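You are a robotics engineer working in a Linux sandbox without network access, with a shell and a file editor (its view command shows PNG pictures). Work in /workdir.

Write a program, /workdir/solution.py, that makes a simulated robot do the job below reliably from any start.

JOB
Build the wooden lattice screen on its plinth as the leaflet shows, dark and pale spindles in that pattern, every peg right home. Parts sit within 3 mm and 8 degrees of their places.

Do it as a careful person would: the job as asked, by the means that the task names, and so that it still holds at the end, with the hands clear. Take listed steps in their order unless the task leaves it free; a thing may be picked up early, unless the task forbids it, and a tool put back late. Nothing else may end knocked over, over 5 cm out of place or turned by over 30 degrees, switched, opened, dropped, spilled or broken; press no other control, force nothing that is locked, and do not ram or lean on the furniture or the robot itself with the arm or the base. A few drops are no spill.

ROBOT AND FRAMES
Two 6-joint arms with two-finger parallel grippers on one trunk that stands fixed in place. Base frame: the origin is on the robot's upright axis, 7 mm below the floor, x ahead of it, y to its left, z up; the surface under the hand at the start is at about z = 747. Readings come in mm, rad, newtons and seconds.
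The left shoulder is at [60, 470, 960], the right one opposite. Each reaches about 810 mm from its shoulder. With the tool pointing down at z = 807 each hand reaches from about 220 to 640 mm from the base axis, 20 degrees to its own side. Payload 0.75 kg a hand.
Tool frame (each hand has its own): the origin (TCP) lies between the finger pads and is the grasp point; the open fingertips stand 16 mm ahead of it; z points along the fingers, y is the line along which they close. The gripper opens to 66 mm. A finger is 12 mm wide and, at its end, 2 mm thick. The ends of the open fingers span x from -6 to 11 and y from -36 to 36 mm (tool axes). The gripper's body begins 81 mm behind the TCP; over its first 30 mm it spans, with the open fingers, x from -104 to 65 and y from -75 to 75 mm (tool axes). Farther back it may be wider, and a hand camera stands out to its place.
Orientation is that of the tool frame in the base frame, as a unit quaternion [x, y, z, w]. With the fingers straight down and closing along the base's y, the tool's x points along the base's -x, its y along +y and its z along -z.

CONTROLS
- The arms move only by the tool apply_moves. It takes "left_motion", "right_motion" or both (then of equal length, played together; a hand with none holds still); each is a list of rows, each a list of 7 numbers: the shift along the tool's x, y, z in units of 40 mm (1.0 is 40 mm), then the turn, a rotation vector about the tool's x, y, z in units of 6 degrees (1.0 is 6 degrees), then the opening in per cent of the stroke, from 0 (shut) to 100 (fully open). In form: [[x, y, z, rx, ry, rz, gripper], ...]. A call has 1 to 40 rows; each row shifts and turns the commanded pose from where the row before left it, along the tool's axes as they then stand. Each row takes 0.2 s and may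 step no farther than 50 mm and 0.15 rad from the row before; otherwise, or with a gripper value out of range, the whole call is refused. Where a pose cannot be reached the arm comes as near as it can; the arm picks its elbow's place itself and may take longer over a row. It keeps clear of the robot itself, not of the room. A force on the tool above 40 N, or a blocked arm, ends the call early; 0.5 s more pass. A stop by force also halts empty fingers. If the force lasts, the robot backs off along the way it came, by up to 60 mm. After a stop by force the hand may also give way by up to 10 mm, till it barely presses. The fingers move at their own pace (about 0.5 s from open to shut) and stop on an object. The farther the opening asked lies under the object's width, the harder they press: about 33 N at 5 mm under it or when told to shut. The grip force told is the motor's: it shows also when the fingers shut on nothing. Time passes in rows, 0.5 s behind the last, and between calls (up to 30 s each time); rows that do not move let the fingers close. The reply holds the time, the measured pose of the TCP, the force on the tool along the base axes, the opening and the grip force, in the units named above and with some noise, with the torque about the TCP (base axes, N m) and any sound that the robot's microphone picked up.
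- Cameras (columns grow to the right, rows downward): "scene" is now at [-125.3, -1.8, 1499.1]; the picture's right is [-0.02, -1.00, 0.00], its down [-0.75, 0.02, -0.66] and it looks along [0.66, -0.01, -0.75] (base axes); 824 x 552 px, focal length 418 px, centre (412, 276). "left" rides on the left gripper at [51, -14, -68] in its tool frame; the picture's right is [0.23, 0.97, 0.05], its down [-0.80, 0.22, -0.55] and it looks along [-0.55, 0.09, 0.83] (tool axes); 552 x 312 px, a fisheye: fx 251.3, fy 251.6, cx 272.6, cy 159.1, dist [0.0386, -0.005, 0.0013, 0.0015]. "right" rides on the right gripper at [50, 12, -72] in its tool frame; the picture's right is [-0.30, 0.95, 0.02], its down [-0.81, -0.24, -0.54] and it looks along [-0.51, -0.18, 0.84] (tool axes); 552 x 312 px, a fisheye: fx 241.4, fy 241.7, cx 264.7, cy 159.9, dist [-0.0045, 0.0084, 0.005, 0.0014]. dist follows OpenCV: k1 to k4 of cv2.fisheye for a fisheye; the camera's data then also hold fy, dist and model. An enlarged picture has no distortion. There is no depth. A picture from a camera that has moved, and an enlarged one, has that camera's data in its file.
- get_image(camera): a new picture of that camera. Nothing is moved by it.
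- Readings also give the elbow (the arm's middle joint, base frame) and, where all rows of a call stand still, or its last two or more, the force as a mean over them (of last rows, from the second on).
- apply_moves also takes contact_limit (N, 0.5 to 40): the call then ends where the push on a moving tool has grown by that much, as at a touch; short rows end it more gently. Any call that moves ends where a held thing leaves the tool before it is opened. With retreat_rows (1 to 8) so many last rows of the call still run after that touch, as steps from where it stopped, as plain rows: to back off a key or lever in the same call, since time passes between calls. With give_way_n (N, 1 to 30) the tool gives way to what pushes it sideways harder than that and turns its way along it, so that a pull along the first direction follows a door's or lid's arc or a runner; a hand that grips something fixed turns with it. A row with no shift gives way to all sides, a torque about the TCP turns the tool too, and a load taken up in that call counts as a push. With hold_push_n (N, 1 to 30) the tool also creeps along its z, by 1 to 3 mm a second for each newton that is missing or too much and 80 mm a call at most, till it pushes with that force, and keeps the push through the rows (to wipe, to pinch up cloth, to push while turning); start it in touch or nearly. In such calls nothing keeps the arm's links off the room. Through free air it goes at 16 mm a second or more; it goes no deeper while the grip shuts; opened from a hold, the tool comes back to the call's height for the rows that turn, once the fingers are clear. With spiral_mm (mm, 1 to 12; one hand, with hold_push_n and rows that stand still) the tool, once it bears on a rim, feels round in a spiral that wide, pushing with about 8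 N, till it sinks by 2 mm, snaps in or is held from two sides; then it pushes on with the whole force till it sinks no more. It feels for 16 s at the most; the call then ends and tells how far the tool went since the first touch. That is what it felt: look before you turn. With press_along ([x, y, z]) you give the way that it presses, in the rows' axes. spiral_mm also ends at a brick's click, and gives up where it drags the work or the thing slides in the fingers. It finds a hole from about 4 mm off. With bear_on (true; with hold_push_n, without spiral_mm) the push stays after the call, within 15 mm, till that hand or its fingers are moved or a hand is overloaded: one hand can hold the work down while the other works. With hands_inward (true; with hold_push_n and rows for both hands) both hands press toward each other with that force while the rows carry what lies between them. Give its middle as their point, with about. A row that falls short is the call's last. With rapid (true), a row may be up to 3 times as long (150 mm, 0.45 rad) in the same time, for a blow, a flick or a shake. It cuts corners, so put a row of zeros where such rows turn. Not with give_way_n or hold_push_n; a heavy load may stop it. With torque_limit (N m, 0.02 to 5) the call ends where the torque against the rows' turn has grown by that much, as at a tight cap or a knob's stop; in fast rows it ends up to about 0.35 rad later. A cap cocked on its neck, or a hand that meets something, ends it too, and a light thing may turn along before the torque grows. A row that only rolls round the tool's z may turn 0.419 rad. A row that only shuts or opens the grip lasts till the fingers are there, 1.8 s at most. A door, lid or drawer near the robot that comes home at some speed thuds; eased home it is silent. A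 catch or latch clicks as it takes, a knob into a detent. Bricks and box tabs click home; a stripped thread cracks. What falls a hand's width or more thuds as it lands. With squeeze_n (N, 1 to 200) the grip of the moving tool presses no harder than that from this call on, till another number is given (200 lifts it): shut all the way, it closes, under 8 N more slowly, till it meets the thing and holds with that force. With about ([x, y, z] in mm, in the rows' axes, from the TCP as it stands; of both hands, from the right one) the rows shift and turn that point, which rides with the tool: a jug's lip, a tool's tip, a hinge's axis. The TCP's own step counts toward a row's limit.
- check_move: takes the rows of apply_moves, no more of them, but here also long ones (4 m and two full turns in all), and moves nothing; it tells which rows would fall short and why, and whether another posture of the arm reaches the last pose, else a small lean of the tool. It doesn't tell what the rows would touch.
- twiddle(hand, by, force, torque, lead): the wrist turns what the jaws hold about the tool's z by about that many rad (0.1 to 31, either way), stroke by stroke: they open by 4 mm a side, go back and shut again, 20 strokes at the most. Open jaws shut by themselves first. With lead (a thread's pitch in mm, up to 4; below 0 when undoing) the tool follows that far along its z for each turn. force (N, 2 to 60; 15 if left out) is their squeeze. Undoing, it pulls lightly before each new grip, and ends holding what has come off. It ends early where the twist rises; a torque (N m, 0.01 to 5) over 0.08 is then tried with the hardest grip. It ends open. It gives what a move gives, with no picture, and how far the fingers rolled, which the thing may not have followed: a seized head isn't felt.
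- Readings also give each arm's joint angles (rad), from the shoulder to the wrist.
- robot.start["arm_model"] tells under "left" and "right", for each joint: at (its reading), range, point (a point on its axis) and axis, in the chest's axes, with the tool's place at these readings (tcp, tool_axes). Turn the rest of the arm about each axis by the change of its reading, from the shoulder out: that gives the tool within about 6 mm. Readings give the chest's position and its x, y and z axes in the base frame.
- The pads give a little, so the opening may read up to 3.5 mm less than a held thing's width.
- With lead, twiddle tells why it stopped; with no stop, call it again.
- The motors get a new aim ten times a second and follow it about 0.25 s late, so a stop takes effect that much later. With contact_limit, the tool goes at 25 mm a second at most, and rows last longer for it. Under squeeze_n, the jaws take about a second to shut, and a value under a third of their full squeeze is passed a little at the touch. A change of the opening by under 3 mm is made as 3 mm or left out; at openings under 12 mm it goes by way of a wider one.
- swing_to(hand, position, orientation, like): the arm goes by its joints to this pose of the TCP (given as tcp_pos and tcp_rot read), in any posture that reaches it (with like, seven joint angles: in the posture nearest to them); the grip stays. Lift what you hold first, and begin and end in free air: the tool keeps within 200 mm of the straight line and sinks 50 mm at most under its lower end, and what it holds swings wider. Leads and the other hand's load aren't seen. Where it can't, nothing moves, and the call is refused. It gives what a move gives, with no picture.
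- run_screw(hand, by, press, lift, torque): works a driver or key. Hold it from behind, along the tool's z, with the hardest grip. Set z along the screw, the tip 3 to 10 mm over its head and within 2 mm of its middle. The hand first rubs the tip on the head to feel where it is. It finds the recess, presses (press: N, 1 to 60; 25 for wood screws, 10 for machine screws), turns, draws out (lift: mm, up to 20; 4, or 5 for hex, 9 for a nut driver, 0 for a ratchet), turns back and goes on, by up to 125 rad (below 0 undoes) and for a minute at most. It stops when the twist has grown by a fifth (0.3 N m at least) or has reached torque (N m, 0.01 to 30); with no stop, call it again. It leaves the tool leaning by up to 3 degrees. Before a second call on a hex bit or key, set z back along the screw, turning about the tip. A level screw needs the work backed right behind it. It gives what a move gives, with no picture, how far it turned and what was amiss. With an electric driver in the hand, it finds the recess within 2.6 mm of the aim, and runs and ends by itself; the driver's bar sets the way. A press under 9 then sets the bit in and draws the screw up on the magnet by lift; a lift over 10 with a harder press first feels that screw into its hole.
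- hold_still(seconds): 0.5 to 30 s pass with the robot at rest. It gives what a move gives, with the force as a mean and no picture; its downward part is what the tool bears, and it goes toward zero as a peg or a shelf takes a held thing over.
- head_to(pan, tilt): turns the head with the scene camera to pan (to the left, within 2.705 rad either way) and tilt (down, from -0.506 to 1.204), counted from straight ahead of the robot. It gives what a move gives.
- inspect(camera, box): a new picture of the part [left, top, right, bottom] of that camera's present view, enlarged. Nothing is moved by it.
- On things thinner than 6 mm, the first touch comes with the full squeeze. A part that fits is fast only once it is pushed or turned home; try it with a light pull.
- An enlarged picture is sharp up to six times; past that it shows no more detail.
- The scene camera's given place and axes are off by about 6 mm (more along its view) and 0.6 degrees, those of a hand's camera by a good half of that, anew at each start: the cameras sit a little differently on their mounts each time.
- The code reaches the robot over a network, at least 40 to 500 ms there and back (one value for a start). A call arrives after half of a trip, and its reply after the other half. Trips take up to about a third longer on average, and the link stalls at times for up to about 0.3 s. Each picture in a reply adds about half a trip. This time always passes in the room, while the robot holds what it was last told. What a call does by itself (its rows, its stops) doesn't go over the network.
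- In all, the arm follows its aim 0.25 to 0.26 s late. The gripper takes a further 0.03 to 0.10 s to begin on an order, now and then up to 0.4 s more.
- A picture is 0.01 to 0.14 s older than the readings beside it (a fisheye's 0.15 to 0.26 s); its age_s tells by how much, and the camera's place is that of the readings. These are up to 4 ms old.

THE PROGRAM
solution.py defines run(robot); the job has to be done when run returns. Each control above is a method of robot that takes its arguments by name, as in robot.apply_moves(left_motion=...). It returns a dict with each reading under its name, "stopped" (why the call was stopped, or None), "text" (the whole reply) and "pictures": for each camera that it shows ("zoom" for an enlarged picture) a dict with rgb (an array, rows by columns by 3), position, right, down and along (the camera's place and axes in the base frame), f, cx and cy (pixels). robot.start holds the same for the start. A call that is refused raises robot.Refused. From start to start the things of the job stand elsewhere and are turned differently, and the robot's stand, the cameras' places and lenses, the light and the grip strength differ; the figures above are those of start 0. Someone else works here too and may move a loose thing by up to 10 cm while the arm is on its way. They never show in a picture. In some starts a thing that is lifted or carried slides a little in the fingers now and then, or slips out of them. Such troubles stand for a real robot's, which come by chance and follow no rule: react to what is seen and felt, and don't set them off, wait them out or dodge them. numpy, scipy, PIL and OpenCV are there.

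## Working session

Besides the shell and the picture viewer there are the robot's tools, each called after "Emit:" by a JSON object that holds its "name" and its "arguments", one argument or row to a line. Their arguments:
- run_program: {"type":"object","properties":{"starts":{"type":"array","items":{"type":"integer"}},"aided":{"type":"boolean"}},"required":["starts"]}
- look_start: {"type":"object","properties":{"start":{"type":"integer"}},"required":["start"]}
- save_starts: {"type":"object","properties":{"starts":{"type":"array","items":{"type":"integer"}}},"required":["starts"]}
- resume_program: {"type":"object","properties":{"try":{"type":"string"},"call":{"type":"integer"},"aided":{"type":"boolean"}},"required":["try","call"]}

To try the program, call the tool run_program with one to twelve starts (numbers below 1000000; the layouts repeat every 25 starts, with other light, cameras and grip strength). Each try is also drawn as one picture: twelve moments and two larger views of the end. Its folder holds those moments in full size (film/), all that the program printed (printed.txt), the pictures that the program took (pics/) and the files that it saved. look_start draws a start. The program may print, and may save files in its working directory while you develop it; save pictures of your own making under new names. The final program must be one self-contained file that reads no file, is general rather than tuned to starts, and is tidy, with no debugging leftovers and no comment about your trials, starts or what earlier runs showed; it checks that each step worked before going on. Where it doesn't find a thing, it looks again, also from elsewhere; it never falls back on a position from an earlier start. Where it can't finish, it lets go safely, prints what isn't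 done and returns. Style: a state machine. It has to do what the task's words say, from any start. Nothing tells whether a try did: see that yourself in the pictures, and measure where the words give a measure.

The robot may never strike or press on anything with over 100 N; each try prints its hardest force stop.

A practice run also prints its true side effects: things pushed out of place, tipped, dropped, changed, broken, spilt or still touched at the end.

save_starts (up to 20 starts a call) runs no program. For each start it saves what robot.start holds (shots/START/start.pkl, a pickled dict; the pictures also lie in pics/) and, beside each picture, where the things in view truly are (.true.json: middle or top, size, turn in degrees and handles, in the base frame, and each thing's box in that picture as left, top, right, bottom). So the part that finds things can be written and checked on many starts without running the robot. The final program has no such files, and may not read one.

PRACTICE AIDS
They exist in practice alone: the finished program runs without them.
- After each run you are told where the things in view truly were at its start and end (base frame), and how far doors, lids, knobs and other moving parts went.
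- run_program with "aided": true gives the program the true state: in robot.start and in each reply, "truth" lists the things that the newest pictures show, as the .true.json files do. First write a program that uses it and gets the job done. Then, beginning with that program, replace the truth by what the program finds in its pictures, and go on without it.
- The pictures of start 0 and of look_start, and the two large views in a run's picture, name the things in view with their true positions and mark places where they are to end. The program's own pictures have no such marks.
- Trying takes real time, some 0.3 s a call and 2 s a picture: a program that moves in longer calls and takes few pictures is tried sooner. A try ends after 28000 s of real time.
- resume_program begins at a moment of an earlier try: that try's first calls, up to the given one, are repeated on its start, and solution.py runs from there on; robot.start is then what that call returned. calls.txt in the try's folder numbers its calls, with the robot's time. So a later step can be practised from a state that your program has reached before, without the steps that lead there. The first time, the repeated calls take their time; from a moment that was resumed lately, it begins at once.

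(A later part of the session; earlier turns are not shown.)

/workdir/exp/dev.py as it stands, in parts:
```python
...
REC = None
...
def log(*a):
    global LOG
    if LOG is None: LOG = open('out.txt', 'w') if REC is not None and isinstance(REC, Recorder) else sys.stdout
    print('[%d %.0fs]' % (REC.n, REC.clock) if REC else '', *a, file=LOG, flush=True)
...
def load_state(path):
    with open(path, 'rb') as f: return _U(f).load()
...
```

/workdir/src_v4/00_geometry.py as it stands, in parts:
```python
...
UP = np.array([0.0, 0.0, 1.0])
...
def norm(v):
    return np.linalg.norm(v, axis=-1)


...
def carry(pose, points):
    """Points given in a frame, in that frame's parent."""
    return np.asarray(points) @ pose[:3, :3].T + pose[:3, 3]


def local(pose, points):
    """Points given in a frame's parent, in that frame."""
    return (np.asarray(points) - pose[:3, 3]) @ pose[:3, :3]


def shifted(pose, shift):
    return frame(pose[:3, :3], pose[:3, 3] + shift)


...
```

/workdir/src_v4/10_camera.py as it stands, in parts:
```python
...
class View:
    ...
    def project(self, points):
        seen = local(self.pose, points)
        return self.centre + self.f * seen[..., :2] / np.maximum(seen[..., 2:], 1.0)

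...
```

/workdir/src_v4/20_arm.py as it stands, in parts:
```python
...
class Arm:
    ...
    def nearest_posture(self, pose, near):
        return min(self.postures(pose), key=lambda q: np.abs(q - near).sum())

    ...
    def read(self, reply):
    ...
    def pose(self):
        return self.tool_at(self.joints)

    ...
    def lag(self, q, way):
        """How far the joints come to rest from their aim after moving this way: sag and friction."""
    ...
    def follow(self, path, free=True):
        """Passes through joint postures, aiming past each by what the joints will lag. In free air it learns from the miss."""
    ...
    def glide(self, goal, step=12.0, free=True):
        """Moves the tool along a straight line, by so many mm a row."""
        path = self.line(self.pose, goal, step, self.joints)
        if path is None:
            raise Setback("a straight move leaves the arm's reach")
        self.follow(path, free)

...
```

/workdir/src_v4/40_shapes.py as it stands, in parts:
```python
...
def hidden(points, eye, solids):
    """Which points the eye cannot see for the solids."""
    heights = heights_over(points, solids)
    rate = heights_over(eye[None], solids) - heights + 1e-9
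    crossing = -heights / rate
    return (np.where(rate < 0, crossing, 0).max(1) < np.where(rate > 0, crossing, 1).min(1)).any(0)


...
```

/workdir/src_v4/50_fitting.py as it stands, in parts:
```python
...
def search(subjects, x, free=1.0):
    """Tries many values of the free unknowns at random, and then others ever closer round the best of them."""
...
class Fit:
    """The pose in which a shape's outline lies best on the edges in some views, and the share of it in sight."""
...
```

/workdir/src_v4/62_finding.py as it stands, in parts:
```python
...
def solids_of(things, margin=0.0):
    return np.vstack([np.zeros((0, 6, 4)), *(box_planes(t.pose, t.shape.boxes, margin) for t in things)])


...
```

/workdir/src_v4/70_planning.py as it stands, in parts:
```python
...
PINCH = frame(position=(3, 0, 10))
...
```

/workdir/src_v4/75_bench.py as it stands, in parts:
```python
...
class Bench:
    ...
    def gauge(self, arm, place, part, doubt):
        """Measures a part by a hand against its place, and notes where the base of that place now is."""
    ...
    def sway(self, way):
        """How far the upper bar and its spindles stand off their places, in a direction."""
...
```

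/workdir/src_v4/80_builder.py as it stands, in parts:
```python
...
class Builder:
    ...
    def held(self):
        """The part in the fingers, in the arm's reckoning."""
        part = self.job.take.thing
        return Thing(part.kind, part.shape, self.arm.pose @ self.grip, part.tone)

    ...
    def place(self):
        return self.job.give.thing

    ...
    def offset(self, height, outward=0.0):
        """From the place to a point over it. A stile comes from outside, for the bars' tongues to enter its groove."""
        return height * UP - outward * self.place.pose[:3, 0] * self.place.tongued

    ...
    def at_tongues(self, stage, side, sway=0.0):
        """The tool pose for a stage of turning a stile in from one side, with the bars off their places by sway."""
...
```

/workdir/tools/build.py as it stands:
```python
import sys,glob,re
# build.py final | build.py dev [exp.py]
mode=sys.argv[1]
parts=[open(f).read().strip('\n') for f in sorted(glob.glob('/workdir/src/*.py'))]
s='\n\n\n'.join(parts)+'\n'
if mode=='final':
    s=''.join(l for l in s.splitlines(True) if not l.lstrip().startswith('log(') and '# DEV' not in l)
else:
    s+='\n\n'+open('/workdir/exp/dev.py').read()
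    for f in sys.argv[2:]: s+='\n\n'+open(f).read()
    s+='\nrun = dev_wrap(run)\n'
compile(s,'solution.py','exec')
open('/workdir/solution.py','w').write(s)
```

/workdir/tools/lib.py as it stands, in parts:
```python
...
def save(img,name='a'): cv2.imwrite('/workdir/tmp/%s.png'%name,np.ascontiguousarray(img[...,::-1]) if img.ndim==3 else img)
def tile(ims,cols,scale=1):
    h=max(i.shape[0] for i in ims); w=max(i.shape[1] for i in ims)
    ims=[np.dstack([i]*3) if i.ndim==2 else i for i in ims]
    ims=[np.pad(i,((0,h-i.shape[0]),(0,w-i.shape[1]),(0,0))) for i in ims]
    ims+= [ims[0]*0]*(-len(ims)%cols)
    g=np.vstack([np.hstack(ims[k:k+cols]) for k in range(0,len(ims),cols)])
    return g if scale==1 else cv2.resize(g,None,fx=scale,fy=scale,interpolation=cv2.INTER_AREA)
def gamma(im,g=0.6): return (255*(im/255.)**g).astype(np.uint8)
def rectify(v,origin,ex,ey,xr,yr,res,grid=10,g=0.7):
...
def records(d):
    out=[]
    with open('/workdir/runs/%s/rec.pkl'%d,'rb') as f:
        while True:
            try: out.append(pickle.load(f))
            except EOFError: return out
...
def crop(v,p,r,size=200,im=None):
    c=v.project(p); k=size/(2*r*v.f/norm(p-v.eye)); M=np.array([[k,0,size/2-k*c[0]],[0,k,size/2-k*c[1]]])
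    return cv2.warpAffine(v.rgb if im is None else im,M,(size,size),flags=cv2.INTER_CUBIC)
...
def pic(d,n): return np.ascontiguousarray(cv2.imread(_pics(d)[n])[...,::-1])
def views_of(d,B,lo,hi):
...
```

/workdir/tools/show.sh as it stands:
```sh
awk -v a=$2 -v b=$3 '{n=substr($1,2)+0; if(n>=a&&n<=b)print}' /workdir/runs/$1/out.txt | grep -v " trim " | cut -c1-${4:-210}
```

```bash
cd /workdir && sh tools/show.sh 025_start38 628 1020 170 | grep -E "JOB|missing|AGAIN|inserted|half|found|TEXT"; cat runs/028_start38/calls.txt | tail -6; python3 - <<'E'
exec(open('/workdir/tools/lib.py').read())
r=records('028_start38')[0][3]; print(r['text'][:900])
for n,name,kw,r in records('025_start38'):
    if n in (605,608): print(n,r['text'][:900])
save(tile([gamma(pic('025_start38',n),.8) for n in (607,610)],2))
E
```

```text
[652 894s] missing {}
[687 960s] missing {'spindle': 2}
[721 1035s] missing {'spindle': 1}
[755 1104s] missing {}
[789 1179s] missing {}
[789 1179s] JOB 15 dark spindle left cost 9.0 ((0, 0, 0), 52, 0, 0, 0) from [602.1  102.93 761.17] to [485.68  71.21 913.97]  [0.47 1.   1.08 0.72 0.63 1.97] [ 1.03  0.72
[818 1240s]   inserted [-0.46  0.21  0.15 -1.6  -0.26  0.16]
[823 1246s] JOB 16 pale spindle left cost 15.2 ((0, 0, 0), 60, 0, 3, 25) from [629.82 103.44 761.18] to [398.92  77.64 779.56] VIA [0.53 0.98 1.13 0.4  0.34 1.32] [ 0.82 
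[842 1278s] REFUSED swing_to it found no way there; nothing moved
[854 1299s] JOB 16 pale spindle right cost 0.8 ((0, 0, 0), 40, 0, 0, 0) from [399.66  76.68 779.48] to [499.82 -30.86 913.97]  [ 1.11  0.88  1.26 -0.72  0.46  1.04] [ 0.9
[882 1336s]   inserted [-0.46 -0.36 -0.34 -0.06 -0.52 -0.34]
[891 1348s] JOB 17 rail left cost 5.0 ((-40, 0, 11), 30, 0, 0.0, 0) from [663.38 394.19 759.51] to [495.53  -5.66 942.85]  [ 0.13  0.72  1.58 -0.06  0.31  0.1 ] [ 0.68  0
[920 1385s]   half [-2.11  1.68 20.07 -1.9   1.73 16.4 ]
[925 1392s]   inserted [ 4.02  0.72 -1.94  3.01  0.93 12.3 ]
[926 1395s] AGAIN 1
[942 1411s]   half [ 0.19  1.1  20.77 -0.24  1.04 22.39]
[948 1419s]   inserted [ 0.24 -0.01  1.09  0.2   0.    4.51]
[949 1422s] AGAIN 2
[965 1437s]   half [-0.08  0.54 23.3  -0.19  0.52 23.88]
[970 1443s]   inserted [-1.23  0.47  1.03 -0.83  0.53  0.94]
[978 1452s] JOB 18 crest right cost 4.2 ((-54, 0, 26), 50, 0, 0.0, 0) from [ 450.13 -232.87  777.  ] to [496.04  -5.25 976.71]  [ 0.98  0.52  2.21  1.49 -0.76 -0.55] [ 0.
[988 1470s] REFUSED swing_to it found no way there; nothing moved
[1006 1496s]   inserted [0.55 0.02 2.45 0.87 0.06 2.45]
606 837.0 s inspect
607 837.5 s inspect
608 838.3 s apply_moves
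609 839.9 s apply_moves
610 840.2 s inspect
611 842.1 s hold_still
clock: 838.3
left_tcp_pos: [246.4, 463.3, 1107.6]
left_tcp_rot: [0.011, 0.999, -0.031, -0.005]
left_ft_force: [6.3, -1.3, 4.3]
left_moment: [-0.1, -0.32, -0.01]
left_opening: 38.2
left_finger_force: 0.0
left_joint angles: [-0.028, -0.546, 0.0, 1.918, 0.061, 1.784, -0.038]
left_elbow: [-45.0, 467.1, 1247.0]
right_tcp_pos: [501.4, -152.6, 938.5]
right_tcp_rot: [0.736, 0.522, 0.36, -0.235]
right_ft_force: [-8.1, -4.8, -0.8]
right_moment: [0.15, 0.18, 0.18]
right_opening: 23.1
right_finger_force: 30.2
right_joint angles: [0.422, 0.37, 0.0, 1.738, 1.129, 0.642, 1.513]
right_elbow: [209.9, -403.1, 1217.9]
right joints allow a turn about the tool's z of: [1.396, -4.538]
chest position: [-0.2, -0.1, 960.0]
chest axes: [[1.0, 0.0, 0.0], [0.0, 1.0, 0.0], [0.0, 0.0, 1.0]]
head pan, tilt: [-0.002, 0.82]
605 clock: 836.6
left_tcp_pos: [246.3, 463.0, 1107.7]
left_tcp_rot: [0.013, 0.999, -0.03, -0.006]
left_ft_force: [7.1, 0.3, 4.3]
left_mean force: [6.87, -0.55, 4.36]
left_moment: [-0.04, -0.3, 0.01]
left_opening: 38.2
left_finger_force: 0.1
left_joint angles: [-0.026, -0.546, 0.0, 1.916, 0.061, 1.785, -0.04]
left_elbow: [-45.0, 467.0, 1247.0]
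right_tcp_pos: [501.3, -156.8, 937.8]
right_tcp_rot: [0.735, 0.525, 0.359, -0.234]
right_ft_force: [13.1, 6.5, -4.6]
right_mean force: [13.95, 5.1, -4.88]
right_moment: [0.03, 0.15, 0.22]
right_opening: 23.1
right_finger_force: 30.4
right_joint angles: [0.414, 0.367, 0.0, 1.745, 1.127, 0.649, 1.504]
right_elbow: [208.7, -404.0, 1219.0]
chest position: [-0.2, -0.1, 960.0]
chest axes: [[1.0, 0.0, 0.0], [0.0, 1.0, 0.0], [0.0, 0.0, 1.0]]
head pan, tilt: [-0.002, 0.82]
608 clock: 839.2
left_tcp_pos: [246.3, 463.0, 1107.7]
left_tcp_rot: [0.013, 0.999, -0.03, -0.006]
left_ft_force: [6.8, -1.2, 3.3]
left_moment: [-0.05, -0.28, 0.01]
left_opening: 38.2
left_finger_force: 0.1
left_joint angles: [-0.026, -0.546, 0.0, 1.916, 0.061, 1.785, -0.04]
left_elbow: [-45.0, 467.0, 1247.0]
right_tcp_pos: [501.2, -152.0, 940.1]
right_tcp_rot: [0.736, 0.521, 0.362, -0.235]
right_ft_force: [-9.2, -5.2, -1.1]
right_moment: [0.16, 0.2, 0.17]
right_opening: 23.1
right_finger_force: 30.3
right_joint angles: [0.424, 0.367, 0.0, 1.74, 1.134, 0.641, 1.513]
right_elbow: [209.0, -403.1, 1219.1]
right joints allow a turn about the tool's z of: [1.396, -4.538]
chest position: [-0.2, -0.1, 960.0]
chest axes: [[1.0, 0.0, 0.0], [0.0, 1.0, 0.0], [0.0, 0.0, 1.0]]
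head pan, tilt: [-0.002, 0.82]
```

View /workdir/tmp/a.png

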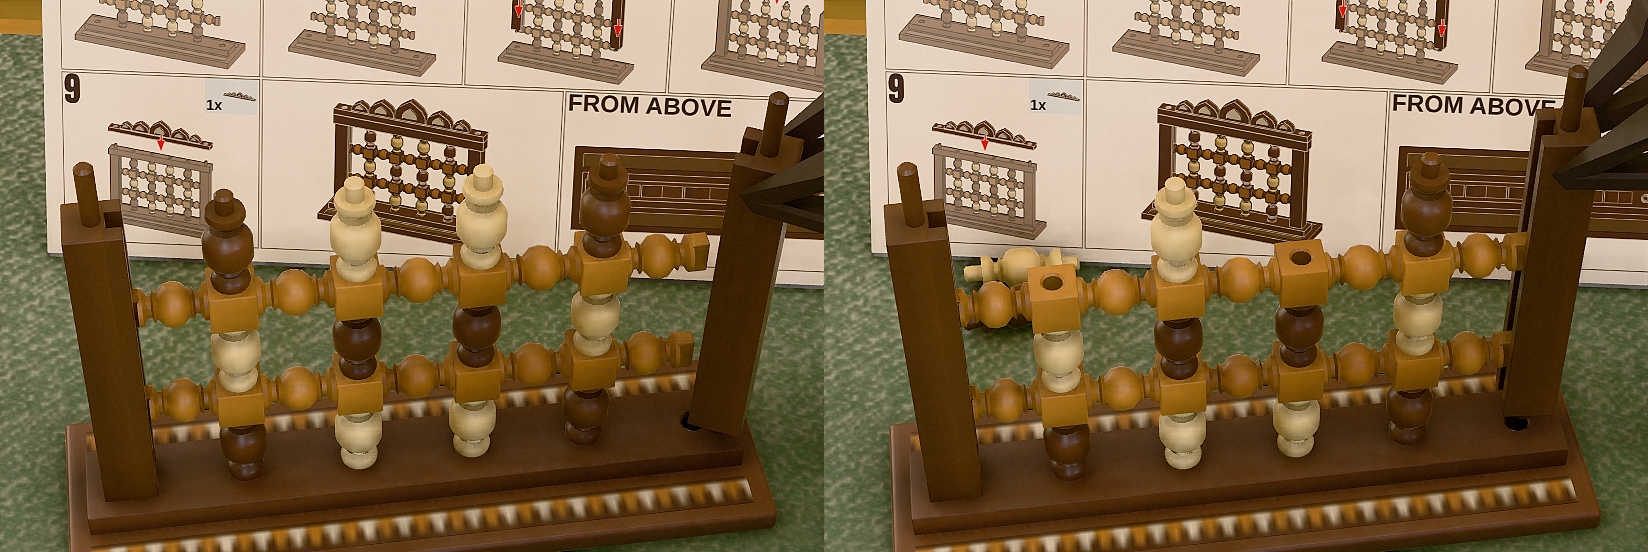

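```bash
cd /workdir && ls runs/025_start38/st | sort -n | tr '\n' ' '; python3 - <<'E'
exec(open('/workdir/tools/lib.py').read())
r=records('028_start38')[0][3]; print(r['truth'][3]); print(len(r['truth']))
E
cat > exp/k0.py <<'E'
class Kicks:
    def __init__(s): s.last=s.get(); s.count={}
    def get(s): return {(t['name'],k):(np.array(t['centre']),[v for a,v in t.items() if 'turn' in a or 'yaw' in a][0]) for k,t in enumerate(REC.truth) if 'spindle' in t['name']}
    def __call__(s,tag):
        now=s.get(); d=[(abs((now[k][1]-v[1]+180)%360-180),norm(now[k][0]-v[0]),v[0][2]) for k,v in s.last.items() if k in now]
        s.last=now; kick=max(x[0] for x in d)>12 or max(x[1] for x in d)>25
        c=s.count.setdefault(tag,[0,0]); c[0]+=1; c[1]+=int(kick)
        if kick: log('KICK',tag,[(int(a),int(b),int(z)) for a,b,z in d if a>4 or b>10])
        return kick
def setup(robot):
    b,n=load_state('/workdir/runs/025_start38/st/595.pkl')
    for a in b.bench.arms: a.read(robot.start)
    arm=b.arm; arm.aim=arm.read_joints-arm.lag(arm.joints,0); arm.bias*=0
    side=(-1,1)[b.job.give.lead_in]
    arm.glide(shifted(arm.pose,b.offset(0,6)),3)
    b.gauge(1.5); b.gauge(0.5)
    return b,arm,side
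def through(b,side,*stages,sway=0.0):
    st=np.array(stages,float)
    rows=np.vstack([np.linspace(l,s,int(s[0])+1)[1:] for l,s in zip(st,st[1:])])
    b.arm.follow([b.arm.nearest_posture(b.at_tongues(s,side,sway),b.arm.joints) for s in rows],False)
def bars(b):
    return [local(b.place.pose,np.array(t['centre'])) for t in REC.truth if 'bar' in t['name']]
E
cat > exp/k1.py <<'E'
def run(robot):
    b,arm,side=setup(robot); K=Kicks()
    def ready(stage):
        arm.glide(b.at_tongues(np.array(stage,float),side),4); b.gauge(0.5); arm.glide(b.at_tongues(np.array(stage,float),side),4); K('ready')
    for rnd in range(3):
        # side contact only
        ready((0,.7,-4,-4,-3.5,-4.5)); a=(3,.7,3,3,-3,-3); through(b,side,(0,.7,-4,-4,-3.5,-4.5),a); K('in')
        for i in range(5):
            through(b,side,a,(4,.7,3,3,3,2),a,(4,.7,3,3,1,5),a,(4,.7,3,3,2,4),a); K('side')
        through(b,side,a,(3,.7,-4,-4,-3.5,-4.5)); K('out')
        # end contact only
        a=(3,.2,-3,-3,-3.5,-3.5); ready(a)
        for i in range(5):
            through(b,side,a,(4,.2,1.5,4,-3.5,-3.5),a,(4,.2,1.5,4,-3.5,-3.5),a,(4,.2,1.5,4,-3.5,-3.5),a); K('end')
        log(K.count)
    for rnd in range(6):
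        a=(3,.2,-3,-3,-3.5,-3.5); ready(a)
        for i in range(5):
            p=(4,.2,-0.5,3.3,-3.5,-3.5); q=(6,.2,-0.5,3.3,-1,3); r=(4,.2,-4,-4,-1,0)
            through(b,side,a,p); K('end2'); through(b,side,p,q); K('slip'); through(b,side,q,(2,.2,-.5,3.3,-1,0),r,a); K('back')
        log(K.count)
    print(K.count)
E
python3 tools/build.py dev exp/k0.py exp/k1.py
```

```text
85.pkl 94.pkl 96.pkl 115.pkl 125.pkl 127.pkl 146.pkl 158.pkl 160.pkl 180.pkl 191.pkl 194.pkl 216.pkl 225.pkl 227.pkl 249.pkl 259.pkl 262.pkl 281.pkl 292.pkl 294.pkl 313.pkl 323.pkl 325.pkl 343.pkl 353.pkl 355.pkl 376.pkl 385.pkl 387.pkl 408.pkl 418.pkl 422.pkl 441.pkl 451.pkl 455.pkl 475.pkl 485.pkl 487.pkl 506.pkl 516.pkl 518.pkl 539.pkl 549.pkl 550.pkl 582.pkl 593.pkl 595.pkl 628.pkl 652.pkl 687.pkl 721.pkl 755.pkl 789.pkl 801.pkl 804.pkl 823.pkl 841.pkl 854.pkl 866.pkl 868.pkl 891.pkl 900.pkl 902.pkl 926.pkl 949.pkl 978.pkl 987.pkl 990.pkl 1014.pkl {'name': 'dark spindle', 'centre': [507.0, -81.0, 794.0], 'size': [21.0, 21.0, 58.0], 'yaw': 151.0, 'tilt': 0, 'foot_top_z': [765.0, 823.0]}
16
```

```bash
cd /workdir && python3 - <<'E'
s=open('exp/k0.py').read()
a=s.index('    def get(s)'); b=s.index('        c=s.count')
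s=s[:a]+'''    def get(s): return [(np.array(t['centre']),t['yaw']) for t in REC.truth if 'spindle' in t['name'] and t['centre'][2]>780]
    def __call__(s,tag):
        now=s.get(); d=[]
        for p,y in s.last:
            q,z=min(now,key=lambda t:norm(t[0]-p)); d.append((abs((z-y+180)%360-180),norm(q-p),p[2]))
        s.last=now; kick=max(x[0] for x in d)>12 or max(x[1] for x in d)>25
'''+s[b:]
s=s.replace("b.gauge(1.5); b.gauge(0.5)","b.gauge(1.5); b.gauge(0.5); b.bench.sway(UP)")
open('exp/k0.py','w').write(s)
s=open('exp/k1.py').read().replace("b.gauge(0.5);","b.gauge(0.5); b.bench.sway(UP);")
open('exp/k1.py','w').write(s)
E
python3 tools/build.py dev exp/k0.py exp/k1.py
```

```text
(no output)
```

Emit:
{"name": "resume_program", "arguments": {
  "try": "025_start38",
  "call": 608,
  "aided": true
}}

```text
start 38: the program ran to its end; ended at 1322 s after 206 calls; force stops 0; side effects: ls stile1 is still touched; picture: runs/029_start38/film.png
truly, at the start (base frame, mm): screen plinth middle [496.0, -4.0, 762.0], turned -82.0 degrees; grooved stile middle [403.0, 259.0, 856.0], turned -119.0 degrees; grooved stile middle [384.0, -377.0, 856.0], turned -86.0 degrees; dark spindle middle [583.0, -363.0, 787.0], turned 94.0 degrees; pale spindle middle [464.0, -371.0, 787.0], turned 171.0 degrees; pale spindle middle [456.0, 359.0, 779.0], turned 173.0 degrees; dark spindle middle [450.0, -431.0, 779.0], turned 102.0 degrees; turned bar middle [334.0, -68.0, 760.0], turned 90.0 degrees; pale spindle middle [548.0, -341.0, 784.0], turned 102.0 degrees; dark spindle middle [601.0, 281.0, 787.0], turned -159.0 degrees; dark spindle middle [454.0, -276.0, 779.0], turned -109.0 degrees; pale spindle middle [612.0, 238.0, 779.0], turned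 -128.0 degrees; turned bar middle [393.0, -13.0, 760.0], turned 91.0 degrees; dark spindle middle [595.0, 334.0, 787.0], turned -168.0 degrees; pale spindle middle [550.0, 304.0, 784.0], turned -113.0 degrees; pale spindle middle [585.0, -415.0, 779.0], turned -145.0 degrees
truly, at the end (base frame, mm): screen plinth middle [496.0, -4.0, 762.0], turned -82.0 degrees; grooved stile middle [478.0, 124.0, 863.0], turned -82.0 degrees; grooved stile middle [513.0, -142.0, 879.0], turned 87.0 degrees; dark spindle middle [507.0, -81.0, 794.0], turned 149.0 degrees; pale spindle middle [508.0, -80.0, 853.0], turned 98.0 degrees; pale spindle middle [485.0, 74.0, 853.0], turned -159.0 degrees; dark spindle middle [500.0, -29.0, 853.0], turned -105.0 degrees; turned bar middle [496.0, -4.0, 824.0], turned 98.0 degrees; pale spindle middle [500.0, -30.0, 794.0], turned 30.0 degrees; dark spindle middle [493.0, 23.0, 853.0], turned 170.0 degrees; dark spindle middle [485.0, 74.0, 913.0], turned 166.0 degrees; pale spindle middle [547.0, 115.0, 760.0], turned 158.0 degrees; turned bar middle [497.0, -3.0, 883.0], turned 99.0 degrees; dark spindle middle [485.0, 73.0, 794.0], turned 150.0 degrees; pale spindle middle [588.0, 206.0, 761.0], turned -106.0 degrees; pale spindle middle [493.0, 22.0, 794.0], turned -137.0 degrees
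{'ready': [12, 0], 'in': [3, 0], 'side': [15, 0], 'out': [3, 0], 'end': [15, 0], 'end2': [30, 0], 'slip': [30, 0], 'back': [30, 1]}
```

```bash
cd /workdir; grep -vE "gauge|trim" runs/029_start38/out.txt | cut -c1-220
```

```text
[8 844s]   sway [ 0.48 -0.17  0.24] 0.6338719401254368
[13 850s]   sway [ 0.49 -0.12  0.21] 0.6331496399796472
[26 895s]   sway [0.3  0.2  0.31] 0.6237354210679732
[32 923s] {'ready': [2, 0], 'in': [1, 0], 'side': [5, 0], 'out': [1, 0], 'end': [5, 0]}
[37 931s]   sway [-0.69  0.45  0.13] 0.6142404078843438
[50 976s]   sway [-0.6   0.4   0.13] 0.6158609026384476
[56 1005s] {'ready': [4, 0], 'in': [2, 0], 'side': [10, 0], 'out': [2, 0], 'end': [10, 0]}
[61 1013s]   sway [-0.81  0.51  0.06] 0.6090997829585504
[74 1057s]   sway [-0.87  0.57  0.09] 0.605196145028379
[80 1086s] {'ready': [6, 0], 'in': [3, 0], 'side': [15, 0], 'out': [3, 0], 'end': [15, 0]}
[85 1089s]   sway [-0.94  0.43  0.07] 0.6047722380995524
[101 1125s] {'ready': [7, 0], 'in': [3, 0], 'side': [15, 0], 'out': [3, 0], 'end': [15, 0], 'end2': [5, 0], 'slip': [5, 0], 'back': [5, 0]}
[106 1128s]   sway [-0.97  0.44  0.06] 0.6089821060916016
[116 1151s] TEXT heard: thud
[116 1151s] KICK back [(8, 61, 914)]
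[122 1164s] {'ready': [8, 0], 'in': [3, 0], 'side': [15, 0], 'out': [3, 0], 'end': [15, 0], 'end2': [10, 0], 'slip': [10, 0], 'back': [10, 1]}
[127 1167s]   sway [-0.94  1.33  0.05] 0.42952250174519124
[143 1204s] {'ready': [9, 0], 'in': [3, 0], 'side': [15, 0], 'out': [3, 0], 'end': [15, 0], 'end2': [15, 0], 'slip': [15, 0], 'back': [15, 1]}
[148 1207s]   sway [-1.    0.62  0.06] 0.4284891969156682
[164 1243s] {'ready': [10, 0], 'in': [3, 0], 'side': [15, 0], 'out': [3, 0], 'end': [15, 0], 'end2': [20, 0], 'slip': [20, 0], 'back': [20, 1]}
[169 1246s]   sway [-0.95  0.44 -0.03] 0.43247041035583755
[185 1282s] {'ready': [11, 0], 'in': [3, 0], 'side': [15, 0], 'out': [3, 0], 'end': [15, 0], 'end2': [25, 0], 'slip': [25, 0], 'back': [25, 1]}
[190 1285s]   sway [-1.01  0.7  -0.02] 0.43109870048895865
[206 1322s] {'ready': [12, 0], 'in': [3, 0], 'side': [15, 0], 'out': [3, 0], 'end': [15, 0], 'end2': [30, 0], 'slip': [30, 0], 'back': [30, 1]}
[206 1322s] real 1899 s, cpu 8 s
```

```bash
cd /workdir
cat > tmp/t2.py <<'E'
exec(open('/workdir/tools/lib.py').read())
ims=[]
for d,st,lo,hi in (('025_start38',595,595,598),('025_start38',550,550,553),('025_start28',703,703,706)):
    b,n=load_state('/workdir/runs/%s/st/%d.pkl'%(d,st))
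    vs=views_of(d,b.bench,lo,hi)
    sh=b.held.shape; s=sh.scale
    fit=Fit(sh,b.held.pose,(2,2,2,2,2,2),vs,about=b.arm.pose@PINCH)
    v=[v for v in vs if v.owner is b.arm][0]
    fit=Fit(sh,fit.pose,(.5,.5,.2,.3,.3,.3),[v],about=b.arm.pose@PINCH); P=fit.pose
    print(fit.quality,s)
    ims.append(rectify(v,carry(P,[0,0,160*s]),P[:3,0]*s,P[:3,1]*s,(-16,20),(-16,16),0.075,grid=4,g=.55))
save(tile(ims,3))
E
python3 tmp/t2.py
```

```text
0.7204888439599576 0.9958256522406491
0.6215007449291988 0.9958256522406491
0.7875538945551636 0.9809121754529543
```

View /workdir/tmp/a.png

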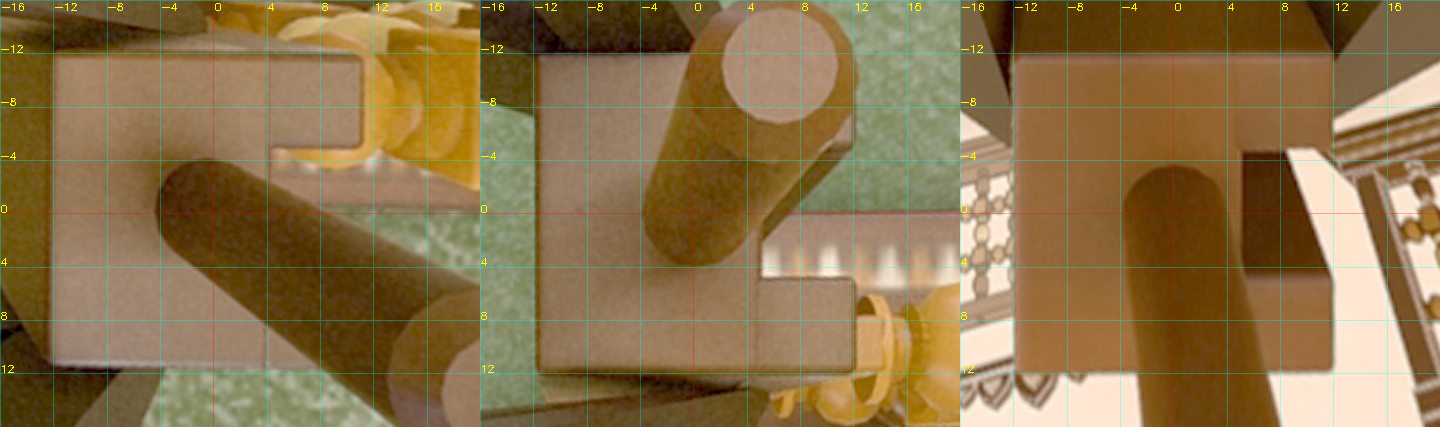

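```bash
cd /workdir && cat > tmp/t2.py <<'E'
exec(open('/workdir/tools/lib.py').read())
ims=[]
for d in ('025_start38','025_start28','025_start47','025_start43'):
  ns=sorted(int(f[:-4]) for f in os.listdir('/workdir/runs/%s/st'%d))
  for st in ns:
    b,n=load_state('/workdir/runs/%s/st/%d.pkl'%(d,st))
    if n!='align' or len(b.bench.built) not in (6,7,11,12): continue
    vs=views_of(d,b.bench,st,st+3); v=[v for v in vs if v.owner is b.arm][0]
    bar=[t for t in b.bench.built if t.kind=='bar'][-1]; sh=bar.shape; s=sh.scale
    fit=Fit(sh,bar.pose,(1.5,1.5,1,.3,.3,.3),[v]); P=fit.pose
    e=np.sign(local(P,b.place.middle)[0]); c=carry(P,[e*120*s,0,18*s]); px=v.project(c)
    if (px<20).any() or (px>530).any() or hidden(c[None],v.eye,b.arm.solids)[0]: continue
    print(d,st,fit.quality,local(P,v.eye)-local(P,c))
    ims.append(rectify(v,c,e*P[:3,0]*s,P[:3,1]*s,(-10,10),(-10,10),0.075,grid=4,g=.7))
save(tile(ims[:10],5))
E
python3 tmp/t2.py
```

```text
Traceback (most recent call last):
  File "/workdir/tmp/t2.py", line 15, in <module>
    save(tile(ims[:10],5))
         ~~~~^^^^^^^^^^^^
  File "<string>", line 7, in tile
ValueError: max() iterable argument is empty
```

View /workdir/tmp/a.png

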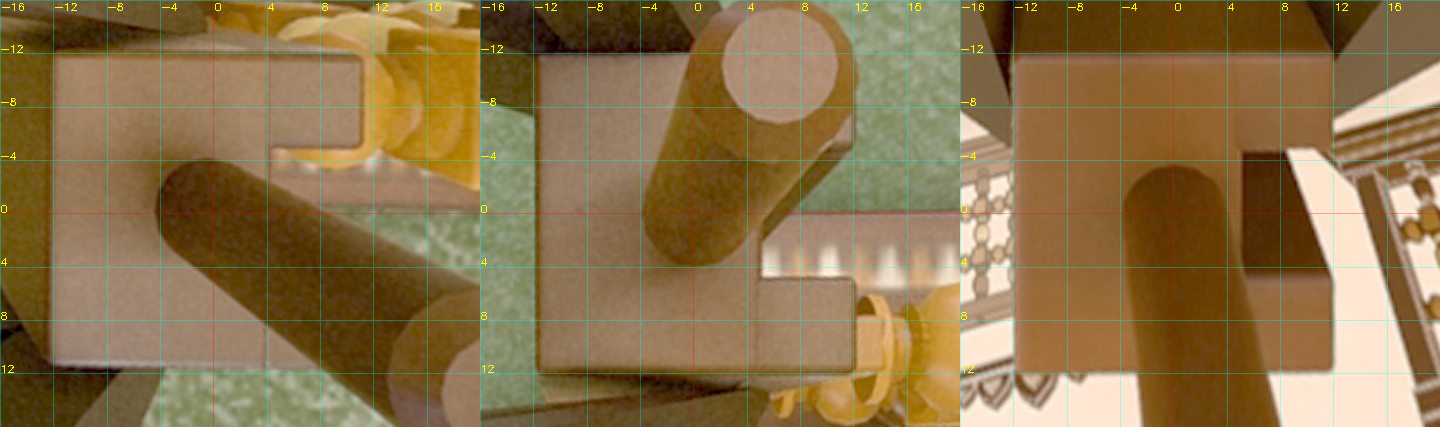

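```bash
cd /workdir && cat > tmp/t2.py <<'E'
exec(open('/workdir/tools/lib.py').read())
ims=[]
for d in ('025_start38','025_start28','025_start47','025_start43','025_start45','025_start33'):
  st=min(int(f[:-4]) for f in os.listdir('/workdir/runs/%s/st'%d))
  b,n=load_state('/workdir/runs/%s/st/%d.pkl'%(d,st))
  for v in views_of(d,b.bench,30,st):
   if v.owner is b.bench.head: continue
   for bar in [t for t in b.bench.loose if t.kind=='bar']:
    for e in (-1,1):
        sh=bar.shape; s=sh.scale; c=carry(bar.pose,[e*120*s,0,18*s]); px=v.project(c)
        if (px<20).any() or (px>530).any() or norm(c-v.eye)>230 or local(v.pose,c)[2]<0: continue
        fit=Fit(sh,bar.pose,(1.5,1.5,.3,.3,.3,.3),[v]); P=fit.pose; c=carry(P,[e*120*s,0,18*s])
        print(d,round(fit.quality,2),local(P,v.eye)-local(P,c))
        ims.append((norm(c-v.eye),rectify(v,c,e*P[:3,0]*s,P[:3,1]*s,(-10,10),(-10,10),0.075,grid=4,g=.7)))
save(tile([i for _,i in sorted(ims,key=lambda t:t[0])[:10]],5))
E
python3 tmp/t2.py | wc -l
```

```text
32
```

View /workdir/tmp/a.png

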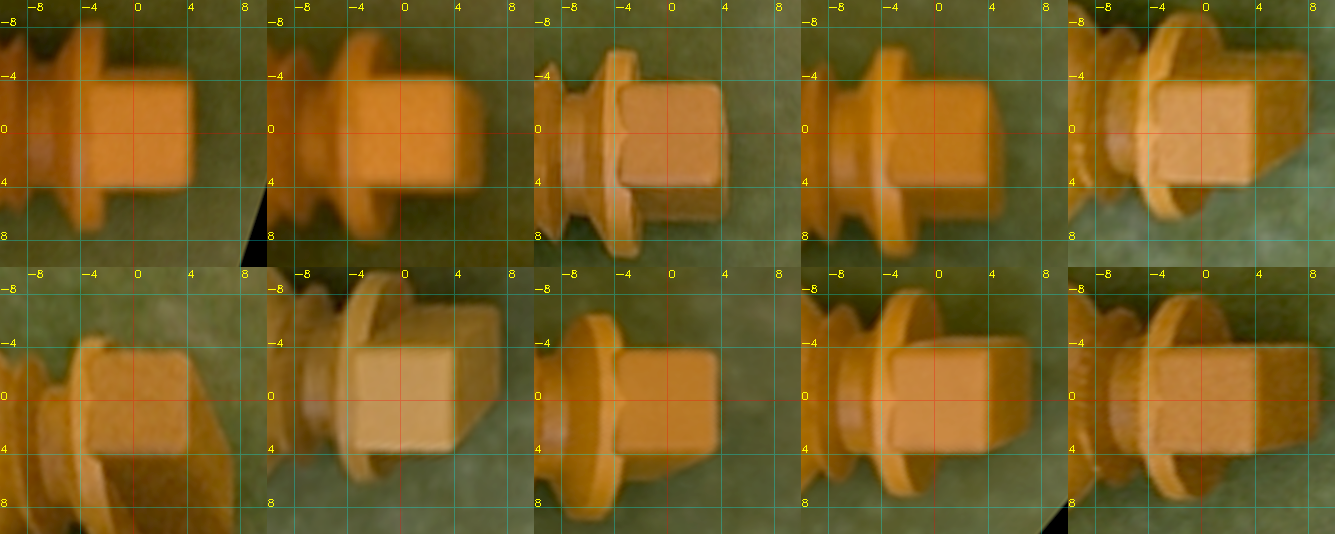

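```bash
cd /workdir && python3 - <<'E'
import glob,re,numpy as np
for key in ('review','absent'):
    d={}
    for f in glob.glob('runs/025_*/out.txt'):
        for l in open(f):
            m=re.search(r'    %s (?:pale |dark )?(\w+) ([\d.]+) ([\d.]+)'%key,l)
            if m: d.setdefault(m[1],[]).append(float(m[2]))
    for k,v in d.items(): v=sorted(v); print(key,k,len(v),v[:12] if key=='review' else v[-6:])
E
F='gauge|route|absent|review|refit|shut|at part'; echo 43; sh tools/show.sh 025_start43 805 890 150 | grep -vE "$F"; echo 38; sh tools/show.sh 025_start38 910 950 150 | grep -vE "$F"; echo 33;  sh tools/show.sh 025_start33 236 300 150 | grep -vE "$F"
```

```text
review spindle 141 [0.16, 0.19, 0.27, 0.33, 0.34, 0.35, 0.41, 0.42, 0.58, 0.63, 0.64, 0.64]
review bar 12 [0.76, 0.78, 0.79, 0.8, 0.81, 0.81, 0.81, 0.81, 0.81, 0.82, 0.82, 0.84]
review stile 26 [0.67, 0.73, 0.74, 0.76, 0.76, 0.76, 0.76, 0.76, 0.77, 0.78, 0.78, 0.78]
review rail 7 [0.81, 0.86, 0.86, 0.87, 0.87, 0.87, 0.88]
review crest 4 [0.64, 0.64, 0.65, 0.66]
absent bar 19 [0.31, 0.31, 0.32, 0.32, 0.34, 0.34]
absent spindle 107 [0.4, 0.4, 0.4, 0.41, 0.41, 0.41]
absent stile 64 [0.33, 0.33, 0.34, 0.35, 0.36, 0.37]
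absent rail 30 [0.32, 0.32, 0.33, 0.33, 0.33, 0.34]
absent crest 31 [0.3, 0.3, 0.3, 0.32, 0.32, 0.89]
43
[812 903s]   brought [ 0.    0.   16.87] now [-0.47  0.05 15.31 -0.32  0.1  16.3 ] out [ 0.69 -0.73]
[816 905s]   trimmed [0.41 0.38 1.07 0.   0.07 0.1 ]
[816 905s]   brought [-0.22  0.45 12.87] now [-0.86  0.   11.87 -0.4   0.14 11.74] out [ 0.69 -0.73]
[817 906s]   brought [-0.35  0.72  4.87] now [-0.39 -0.52  9.61 -0.09 -0.44  8.26] out [ 0.69 -0.73]
[818 908s]   pressed [-1.26  0.94  4.49 -0.97  1.02  6.27]
[819 909s]   brought [-0.  -0.  -0.5] now [ 0.46 -0.57  4.11  0.6  -0.53  2.78] out [ 0.69 -0.73]
[822 910s]   inserted [ 0.47 -0.23  3.13  0.69 -0.17  3.02]
[827 916s]   check [(168, 0.6), (313, 0.74)] [-0.32 -0.    2.42 -1.1  -0.23  3.41]
[827 916s] SETBACK check the crest does not sit right
[836 918s]   plinth again 0.7406388561301782 [-0.39  0.22 -0.    0.    0.    0.01]
[854 938s]   again rack None 0.82 0.65
[854 938s]   again rack None 0.79 0.65
[854 938s]   again crest None 0.58 0.97
[854 938s] missing {}
[854 938s] JOB 18 crest left cost 0.4 ((-12, 0, 30), 22, 0, 0.0, 0) from [418.92  90.37 977.03] to [419.24  90.71 974.11]  [ 0.72  0.32  1.42  0.23  1
[868 953s]   brought [ 0.    0.   16.87] now [ 0.63  0.15 16.96 -0.65 -0.22 16.62] out [ 0.69 -0.73]
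[872 956s]   trimmed [ 0.14  0.02 -0.89 -0.27  0.19  0.11]
[872 956s]   brought [-0.22  0.45 12.87] now [-0.08  0.51 14.29 -0.63  0.35 13.24] out [ 0.69 -0.73]
[873 958s]   brought [-0.35  0.72  4.87] now [-1.05  0.54  4.8  -0.88  0.59  5.33] out [ 0.69 -0.73]
[874 959s]   brought [-0.  -0.  -0.5] now [-0.04  0.1   2.25 -0.13  0.09  5.23] out [ 0.69 -0.73]
[877 960s]   inserted [-0.14 -0.12  2.86 -0.13 -0.12  2.83]
[882 965s]   check [(197, 0.62), (313, 0.74)] [-1.13  0.11  3.08 -1.14  0.11  3.  ]
[885 967s] real 2192 s, cpu 143 s
38
[916 1382s]   trimmed [-0.21 -0.18  0.05 -0.02  0.01 -0.04]
[916 1382s]   brought [-0.16  0.47 30.88] now [-0.05  0.65 30.87  0.15  0.67 30.8 ] out [ 0.67 -0.74]
[917 1384s]   brought [-0.25  0.76 22.88] now [-1.82  1.92 18.92 -1.97  1.91 16.42] out [ 0.67 -0.74]
[920 1385s]   half [-2.11  1.68 20.07 -1.9   1.73 16.4 ]
[921 1388s]   brought [-0.25  0.76  4.  ] now [-0.82  0.92  5.09  1.18  1.22  7.12] out [ 0.68 -0.74]
[922 1390s]   brought [-0.  -0.  -0.5] now [0.84 0.76 4.23 5.98 1.55 8.78] out [ 0.68 -0.74]
[925 1392s]   inserted [ 4.02  0.72 -1.94  3.01  0.93 12.3 ]
[926 1395s] AGAIN 1
[930 1399s]   brought [ 0.    0.   34.88] now [-0.93  1.27 35.37 -0.85  1.28 36.13] out [ 0.67 -0.74]
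[938 1407s]   trimmed [ 0.04  0.3  -0.56  0.36 -0.13 -0.07]
[938 1407s]   brought [-0.17  0.47 30.88] now [-0.39  0.14 30.6  -0.01  0.2  32.3 ] out [ 0.67 -0.74]
[939 1409s]   brought [-0.26  0.76 22.88] now [ 0.23  1.29 21.43 -0.08  1.25 21.5 ] out [ 0.68 -0.74]
[942 1411s]   half [ 0.19  1.1  20.77 -0.24  1.04 22.39]
[943 1414s]   brought [-0.27  0.75  4.  ] now [0.62 0.24 6.85 0.02 0.16 7.25] out [ 0.67 -0.74]
[944 1416s]   pressed [ 0.24  2.53  2.84 -1.21  2.37 -1.4 ]
[945 1417s]   brought [-0.  -0.  -0.5] now [0.76 0.17 2.29 0.05 0.08 1.61] out [ 0.67 -0.74]
[948 1419s]   inserted [ 0.24 -0.01  1.09  0.2   0.    4.51]
[949 1422s] AGAIN 2
33
[237 431s]   brought [ 0.    0.   15.99] now [-1.11 -0.38 14.06 -0.59 -0.44 14.6 ] out [ 0.77 -0.64]
[242 437s]   trimmed [ 0.08  0.28  0.67 -0.2  -0.2  -0.25]
[242 437s]   brought [-0.04  0.5  11.99] now [ 0.43  0.16 10.95 -0.66  0.28 11.7 ] out [ 0.77 -0.64]
[243 439s]   brought [-0.06  0.8   3.99] now [ 0.33 -0.04  7.4   0.87 -0.1   7.47] out [ 0.77 -0.64]
[244 441s]   pressed [ 2.24  2.91 -0.79  1.13  3.02  1.09]
[245 442s]   brought [-0.  -0.  -0.5] now [-0.09  0.7  -0.6   0.51  0.63  0.2 ] out [ 0.77 -0.64]
[248 444s]   inserted [ 6.59  0.46 -6.57 -0.58  1.03  1.38]
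[249 447s] AGAIN 1
[253 452s]   brought [ 0.    0.   15.99] now [ 2.27  0.5  15.43  1.34  0.6  16.74] out [ 0.77 -0.64]
[257 457s]   trimmed [0.18 0.47 0.34 0.04 0.22 0.15]
[257 457s]   brought [-0.03  0.5  11.99] now [-0.53  0.06 11.69  0.11 -0.01 11.62] out [ 0.77 -0.64]
[258 459s]   brought [-0.05  0.8   3.99] now [-0.61  0.57  7.42  0.1   0.48  5.59] out [ 0.77 -0.64]
[259 461s]   pressed [0.79 1.68 7.13 0.86 1.66 4.67]
[260 462s]   brought [-0.  -0.  -0.5] now [0.63 0.17 7.27 1.   0.1  4.04] out [ 0.77 -0.64]
[263 464s]   inserted [-1.7   0.8  14.12  1.37  0.16  2.44]
[264 467s] AGAIN 2
[268 472s]   brought [ 0.    0.   15.99] now [ 0.27 -0.09 21.06  0.5  -0.13 18.8 ] out [ 0.77 -0.64]
[273 477s]   trimmed [ 0.    0.04  1.49  0.11 -0.12 -0.04]
[273 477s]   brought [-0.03  0.5  11.99] now [ 0.06  0.45 10.77 -0.13  0.47 10.24] out [ 0.77 -0.64]
[274 479s]   brought [-0.06  0.8   3.99] now [ 0.48 -0.11  8.3   0.41 -0.1   6.89] out [ 0.77 -0.64]
[275 481s]   pressed [2.14 1.35 6.03 0.83 1.49 3.97]
[276 483s]   brought [-0.  -0.  -0.5] now [ 4.12 -0.3   6.38  2.66 -0.15  3.9 ] out [ 0.77 -0.64]
[279 485s]   inserted [ 4.36 -0.03 16.25  1.1  -0.04  3.08]
[280 488s] AGAIN 3
[284 492s]   brought [ 0.    0.   15.99] now [-0.59 -0.84 17.11 -0.12 -0.89 16.49] out [ 0.77 -0.64]
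[289 498s]   trimmed [ 0.5  -0.27  0.13 -0.09 -0.12  0.2 ]
[289 498s]   brought [-0.04  0.5  11.99] now [-0.97  0.81 11.7  -0.12  0.71 12.03] out [ 0.77 -0.64]
[290 500s]   brought [-0.06  0.8   3.99] now [-0.46  0.82  4.03  0.34  0.73  4.69] out [ 0.77 -0.64]
[291 502s]   brought [-0.  -0.  -0.5] now [-0.04  0.83  1.09  0.12  0.81  1.32] out [ 0.77 -0.64]
[294 504s]   inserted [-0.58  0.69  0.52 -0.19  0.64  0.72]
[299 510s]   check [(188, 0.72), (240, 0.8)] [ 0.15  0.24  0.01 -1.    0.37  0.61]
```

```bash
cd /workdir && for s in 45 38 43 47; do grep -E "check|review crest|review rail" runs/025_start$s/out.txt | tail -3 | cut -c1-150; done; cat > tmp/t3.py <<'E'
exec(open('/workdir/tools/lib.py').read())
ims=[]
for d in ('025_start43','025_start38'):
  st=max(int(f[:-4]) for f in os.listdir('/workdir/runs/%s/st'%d))
  b,n=load_state('/workdir/runs/%s/st/%d.pkl'%(d,st))
  vs=views_of(d,b.bench,st-9,st); P=b.bench.plinth.pose; s=b.bench.plinth.shape.scale
  print([v.n for v in vs])
  for v,x in ((vs[-2],-125),(vs[-1],125)): ims.append(gamma(crop(v,carry(P,[x*s,0,200*s]),36,450),.6))
  ims.append(cv2.resize(gamma([v for v in vs if v.owner is not b.bench.head][-1].rgb,.7),(450,450)))
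save(tile(ims,3))
E
python3 tmp/t3.py
```

```text
[884 1160s]     review rail 0.81 0.73 [ 0.59 -0.34  0.19  0.44 -0.33  0.09]
[917 1196s]   check [(185, 0.73), (318, 0.73)] [-1.1  -0.18  3.05 -1.58 -0.13  2.87]
[920 1198s]     review crest 0.66 0.9 [ 1.38 -0.81  1.11  0.64 -0.74  0.75]
[978 1452s]     review rail 0.86 0.75 [ 0.5  -0.44  0.19  0.33 -0.46  0.15]
[1011 1501s]   check [(186, 0.56), (317, 0.73)] [ 0.16 -0.33  2.31  0.98 -0.22  1.8 ]
[1014 1505s]     review crest 0.64 0.87 [ 1.94 -0.26  0.99  1.5  -0.32  1.08]
[838 918s]     review rail 0.87 0.21 [1.06 0.19 0.37 0.92 0.16 0.35]
[882 965s]   check [(197, 0.62), (313, 0.74)] [-1.13  0.11  3.08 -1.14  0.11  3.  ]
[885 967s]     review crest 0.64 0.88 [1.3  0.42 0.38 1.15 0.37 1.13]
[722 801s]     review rail 0.86 0.73 [ 0.58  0.11  0.3   0.13  0.05 -0.08]
[759 846s]   check [(185, 0.5), (314, 0.74)] [-0.57 -0.23  2.11  0.02 -0.15  2.  ]
[762 849s]     review crest 0.65 0.9 [ 1.05 -0.18  0.68  0.9  -0.2   1.08]
[877, 881, 882, 884, 885]
[1006, 1010, 1011, 1013, 1014]
```

View /workdir/tmp/a.png

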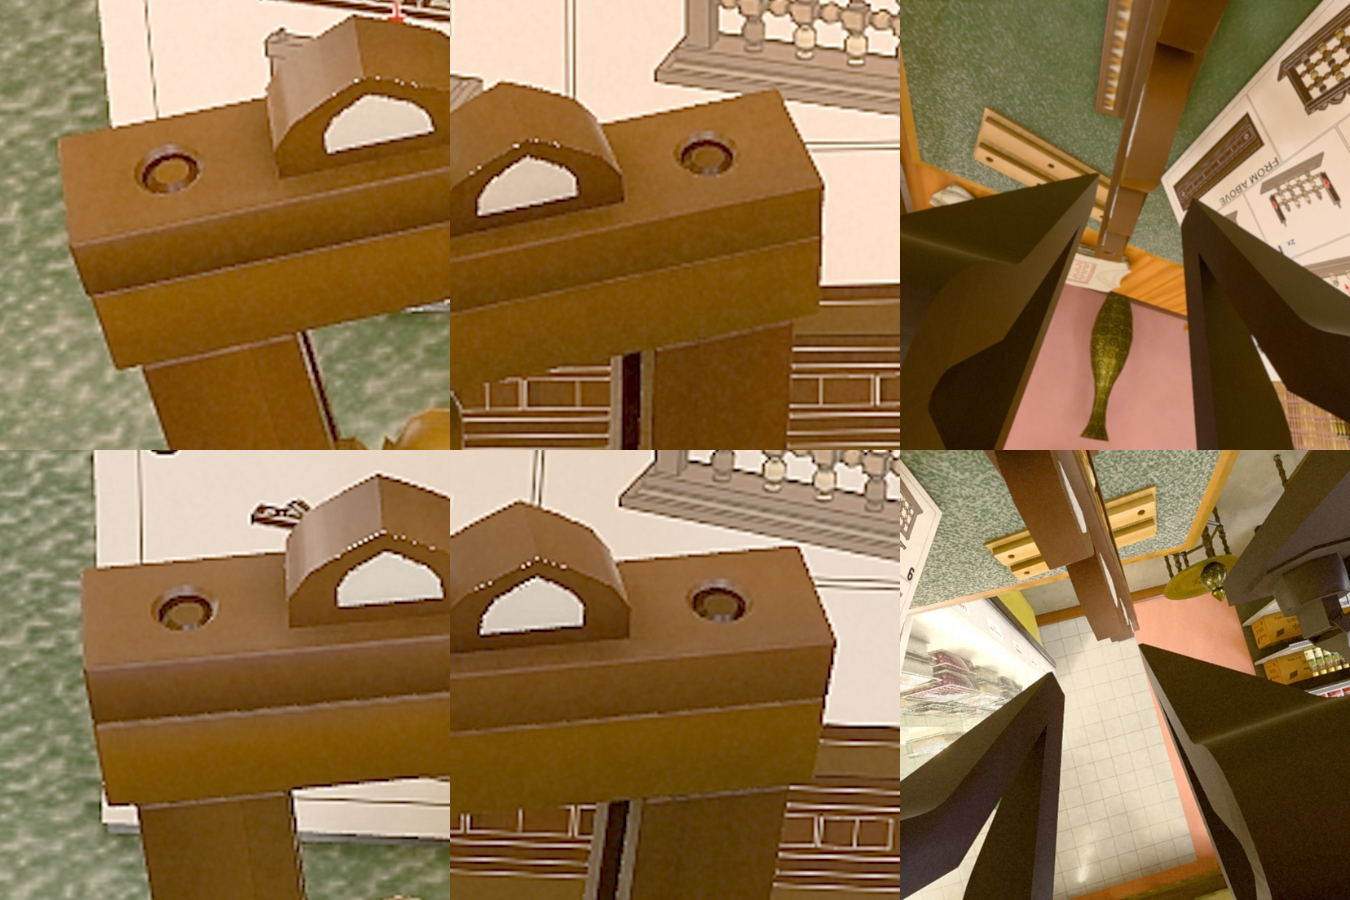

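```bash
cd /workdir && cat > tmp/t3.py <<'E'
exec(open('/workdir/tools/lib.py').read())
ims=[]
for d in ('025_start38',):
  st=max(int(f[:-4]) for f in os.listdir('/workdir/runs/%s/st'%d))
  b,n=load_state('/workdir/runs/%s/st/%d.pkl'%(d,st))
  vs=views_of(d,b.bench,st-9,st); s=b.bench.plinth.shape.scale
  rail=b.bench.places[-2]
  P=Fit(rail.shape,rail.pose,(1,1,.05,.05,.05,.3),vs[-2:],solids_of([b.bench.places[-1]],-.2)).pose
  print(local(P,vs[-1].eye))
  for y,zr in ((-12,(-16,22)),(-7,(-60,-4))):
    ims.append(rectify(vs[-1],carry(P,[0,y*s,18*s]),P[:3,0]*s,-P[:3,2]*s,(-36,150),zr,0.125,grid=4,g=.6))
save(np.vstack(ims))
E
python3 tmp/t3.py
```

```text
[ -86.62 -606.5   560.55]
```

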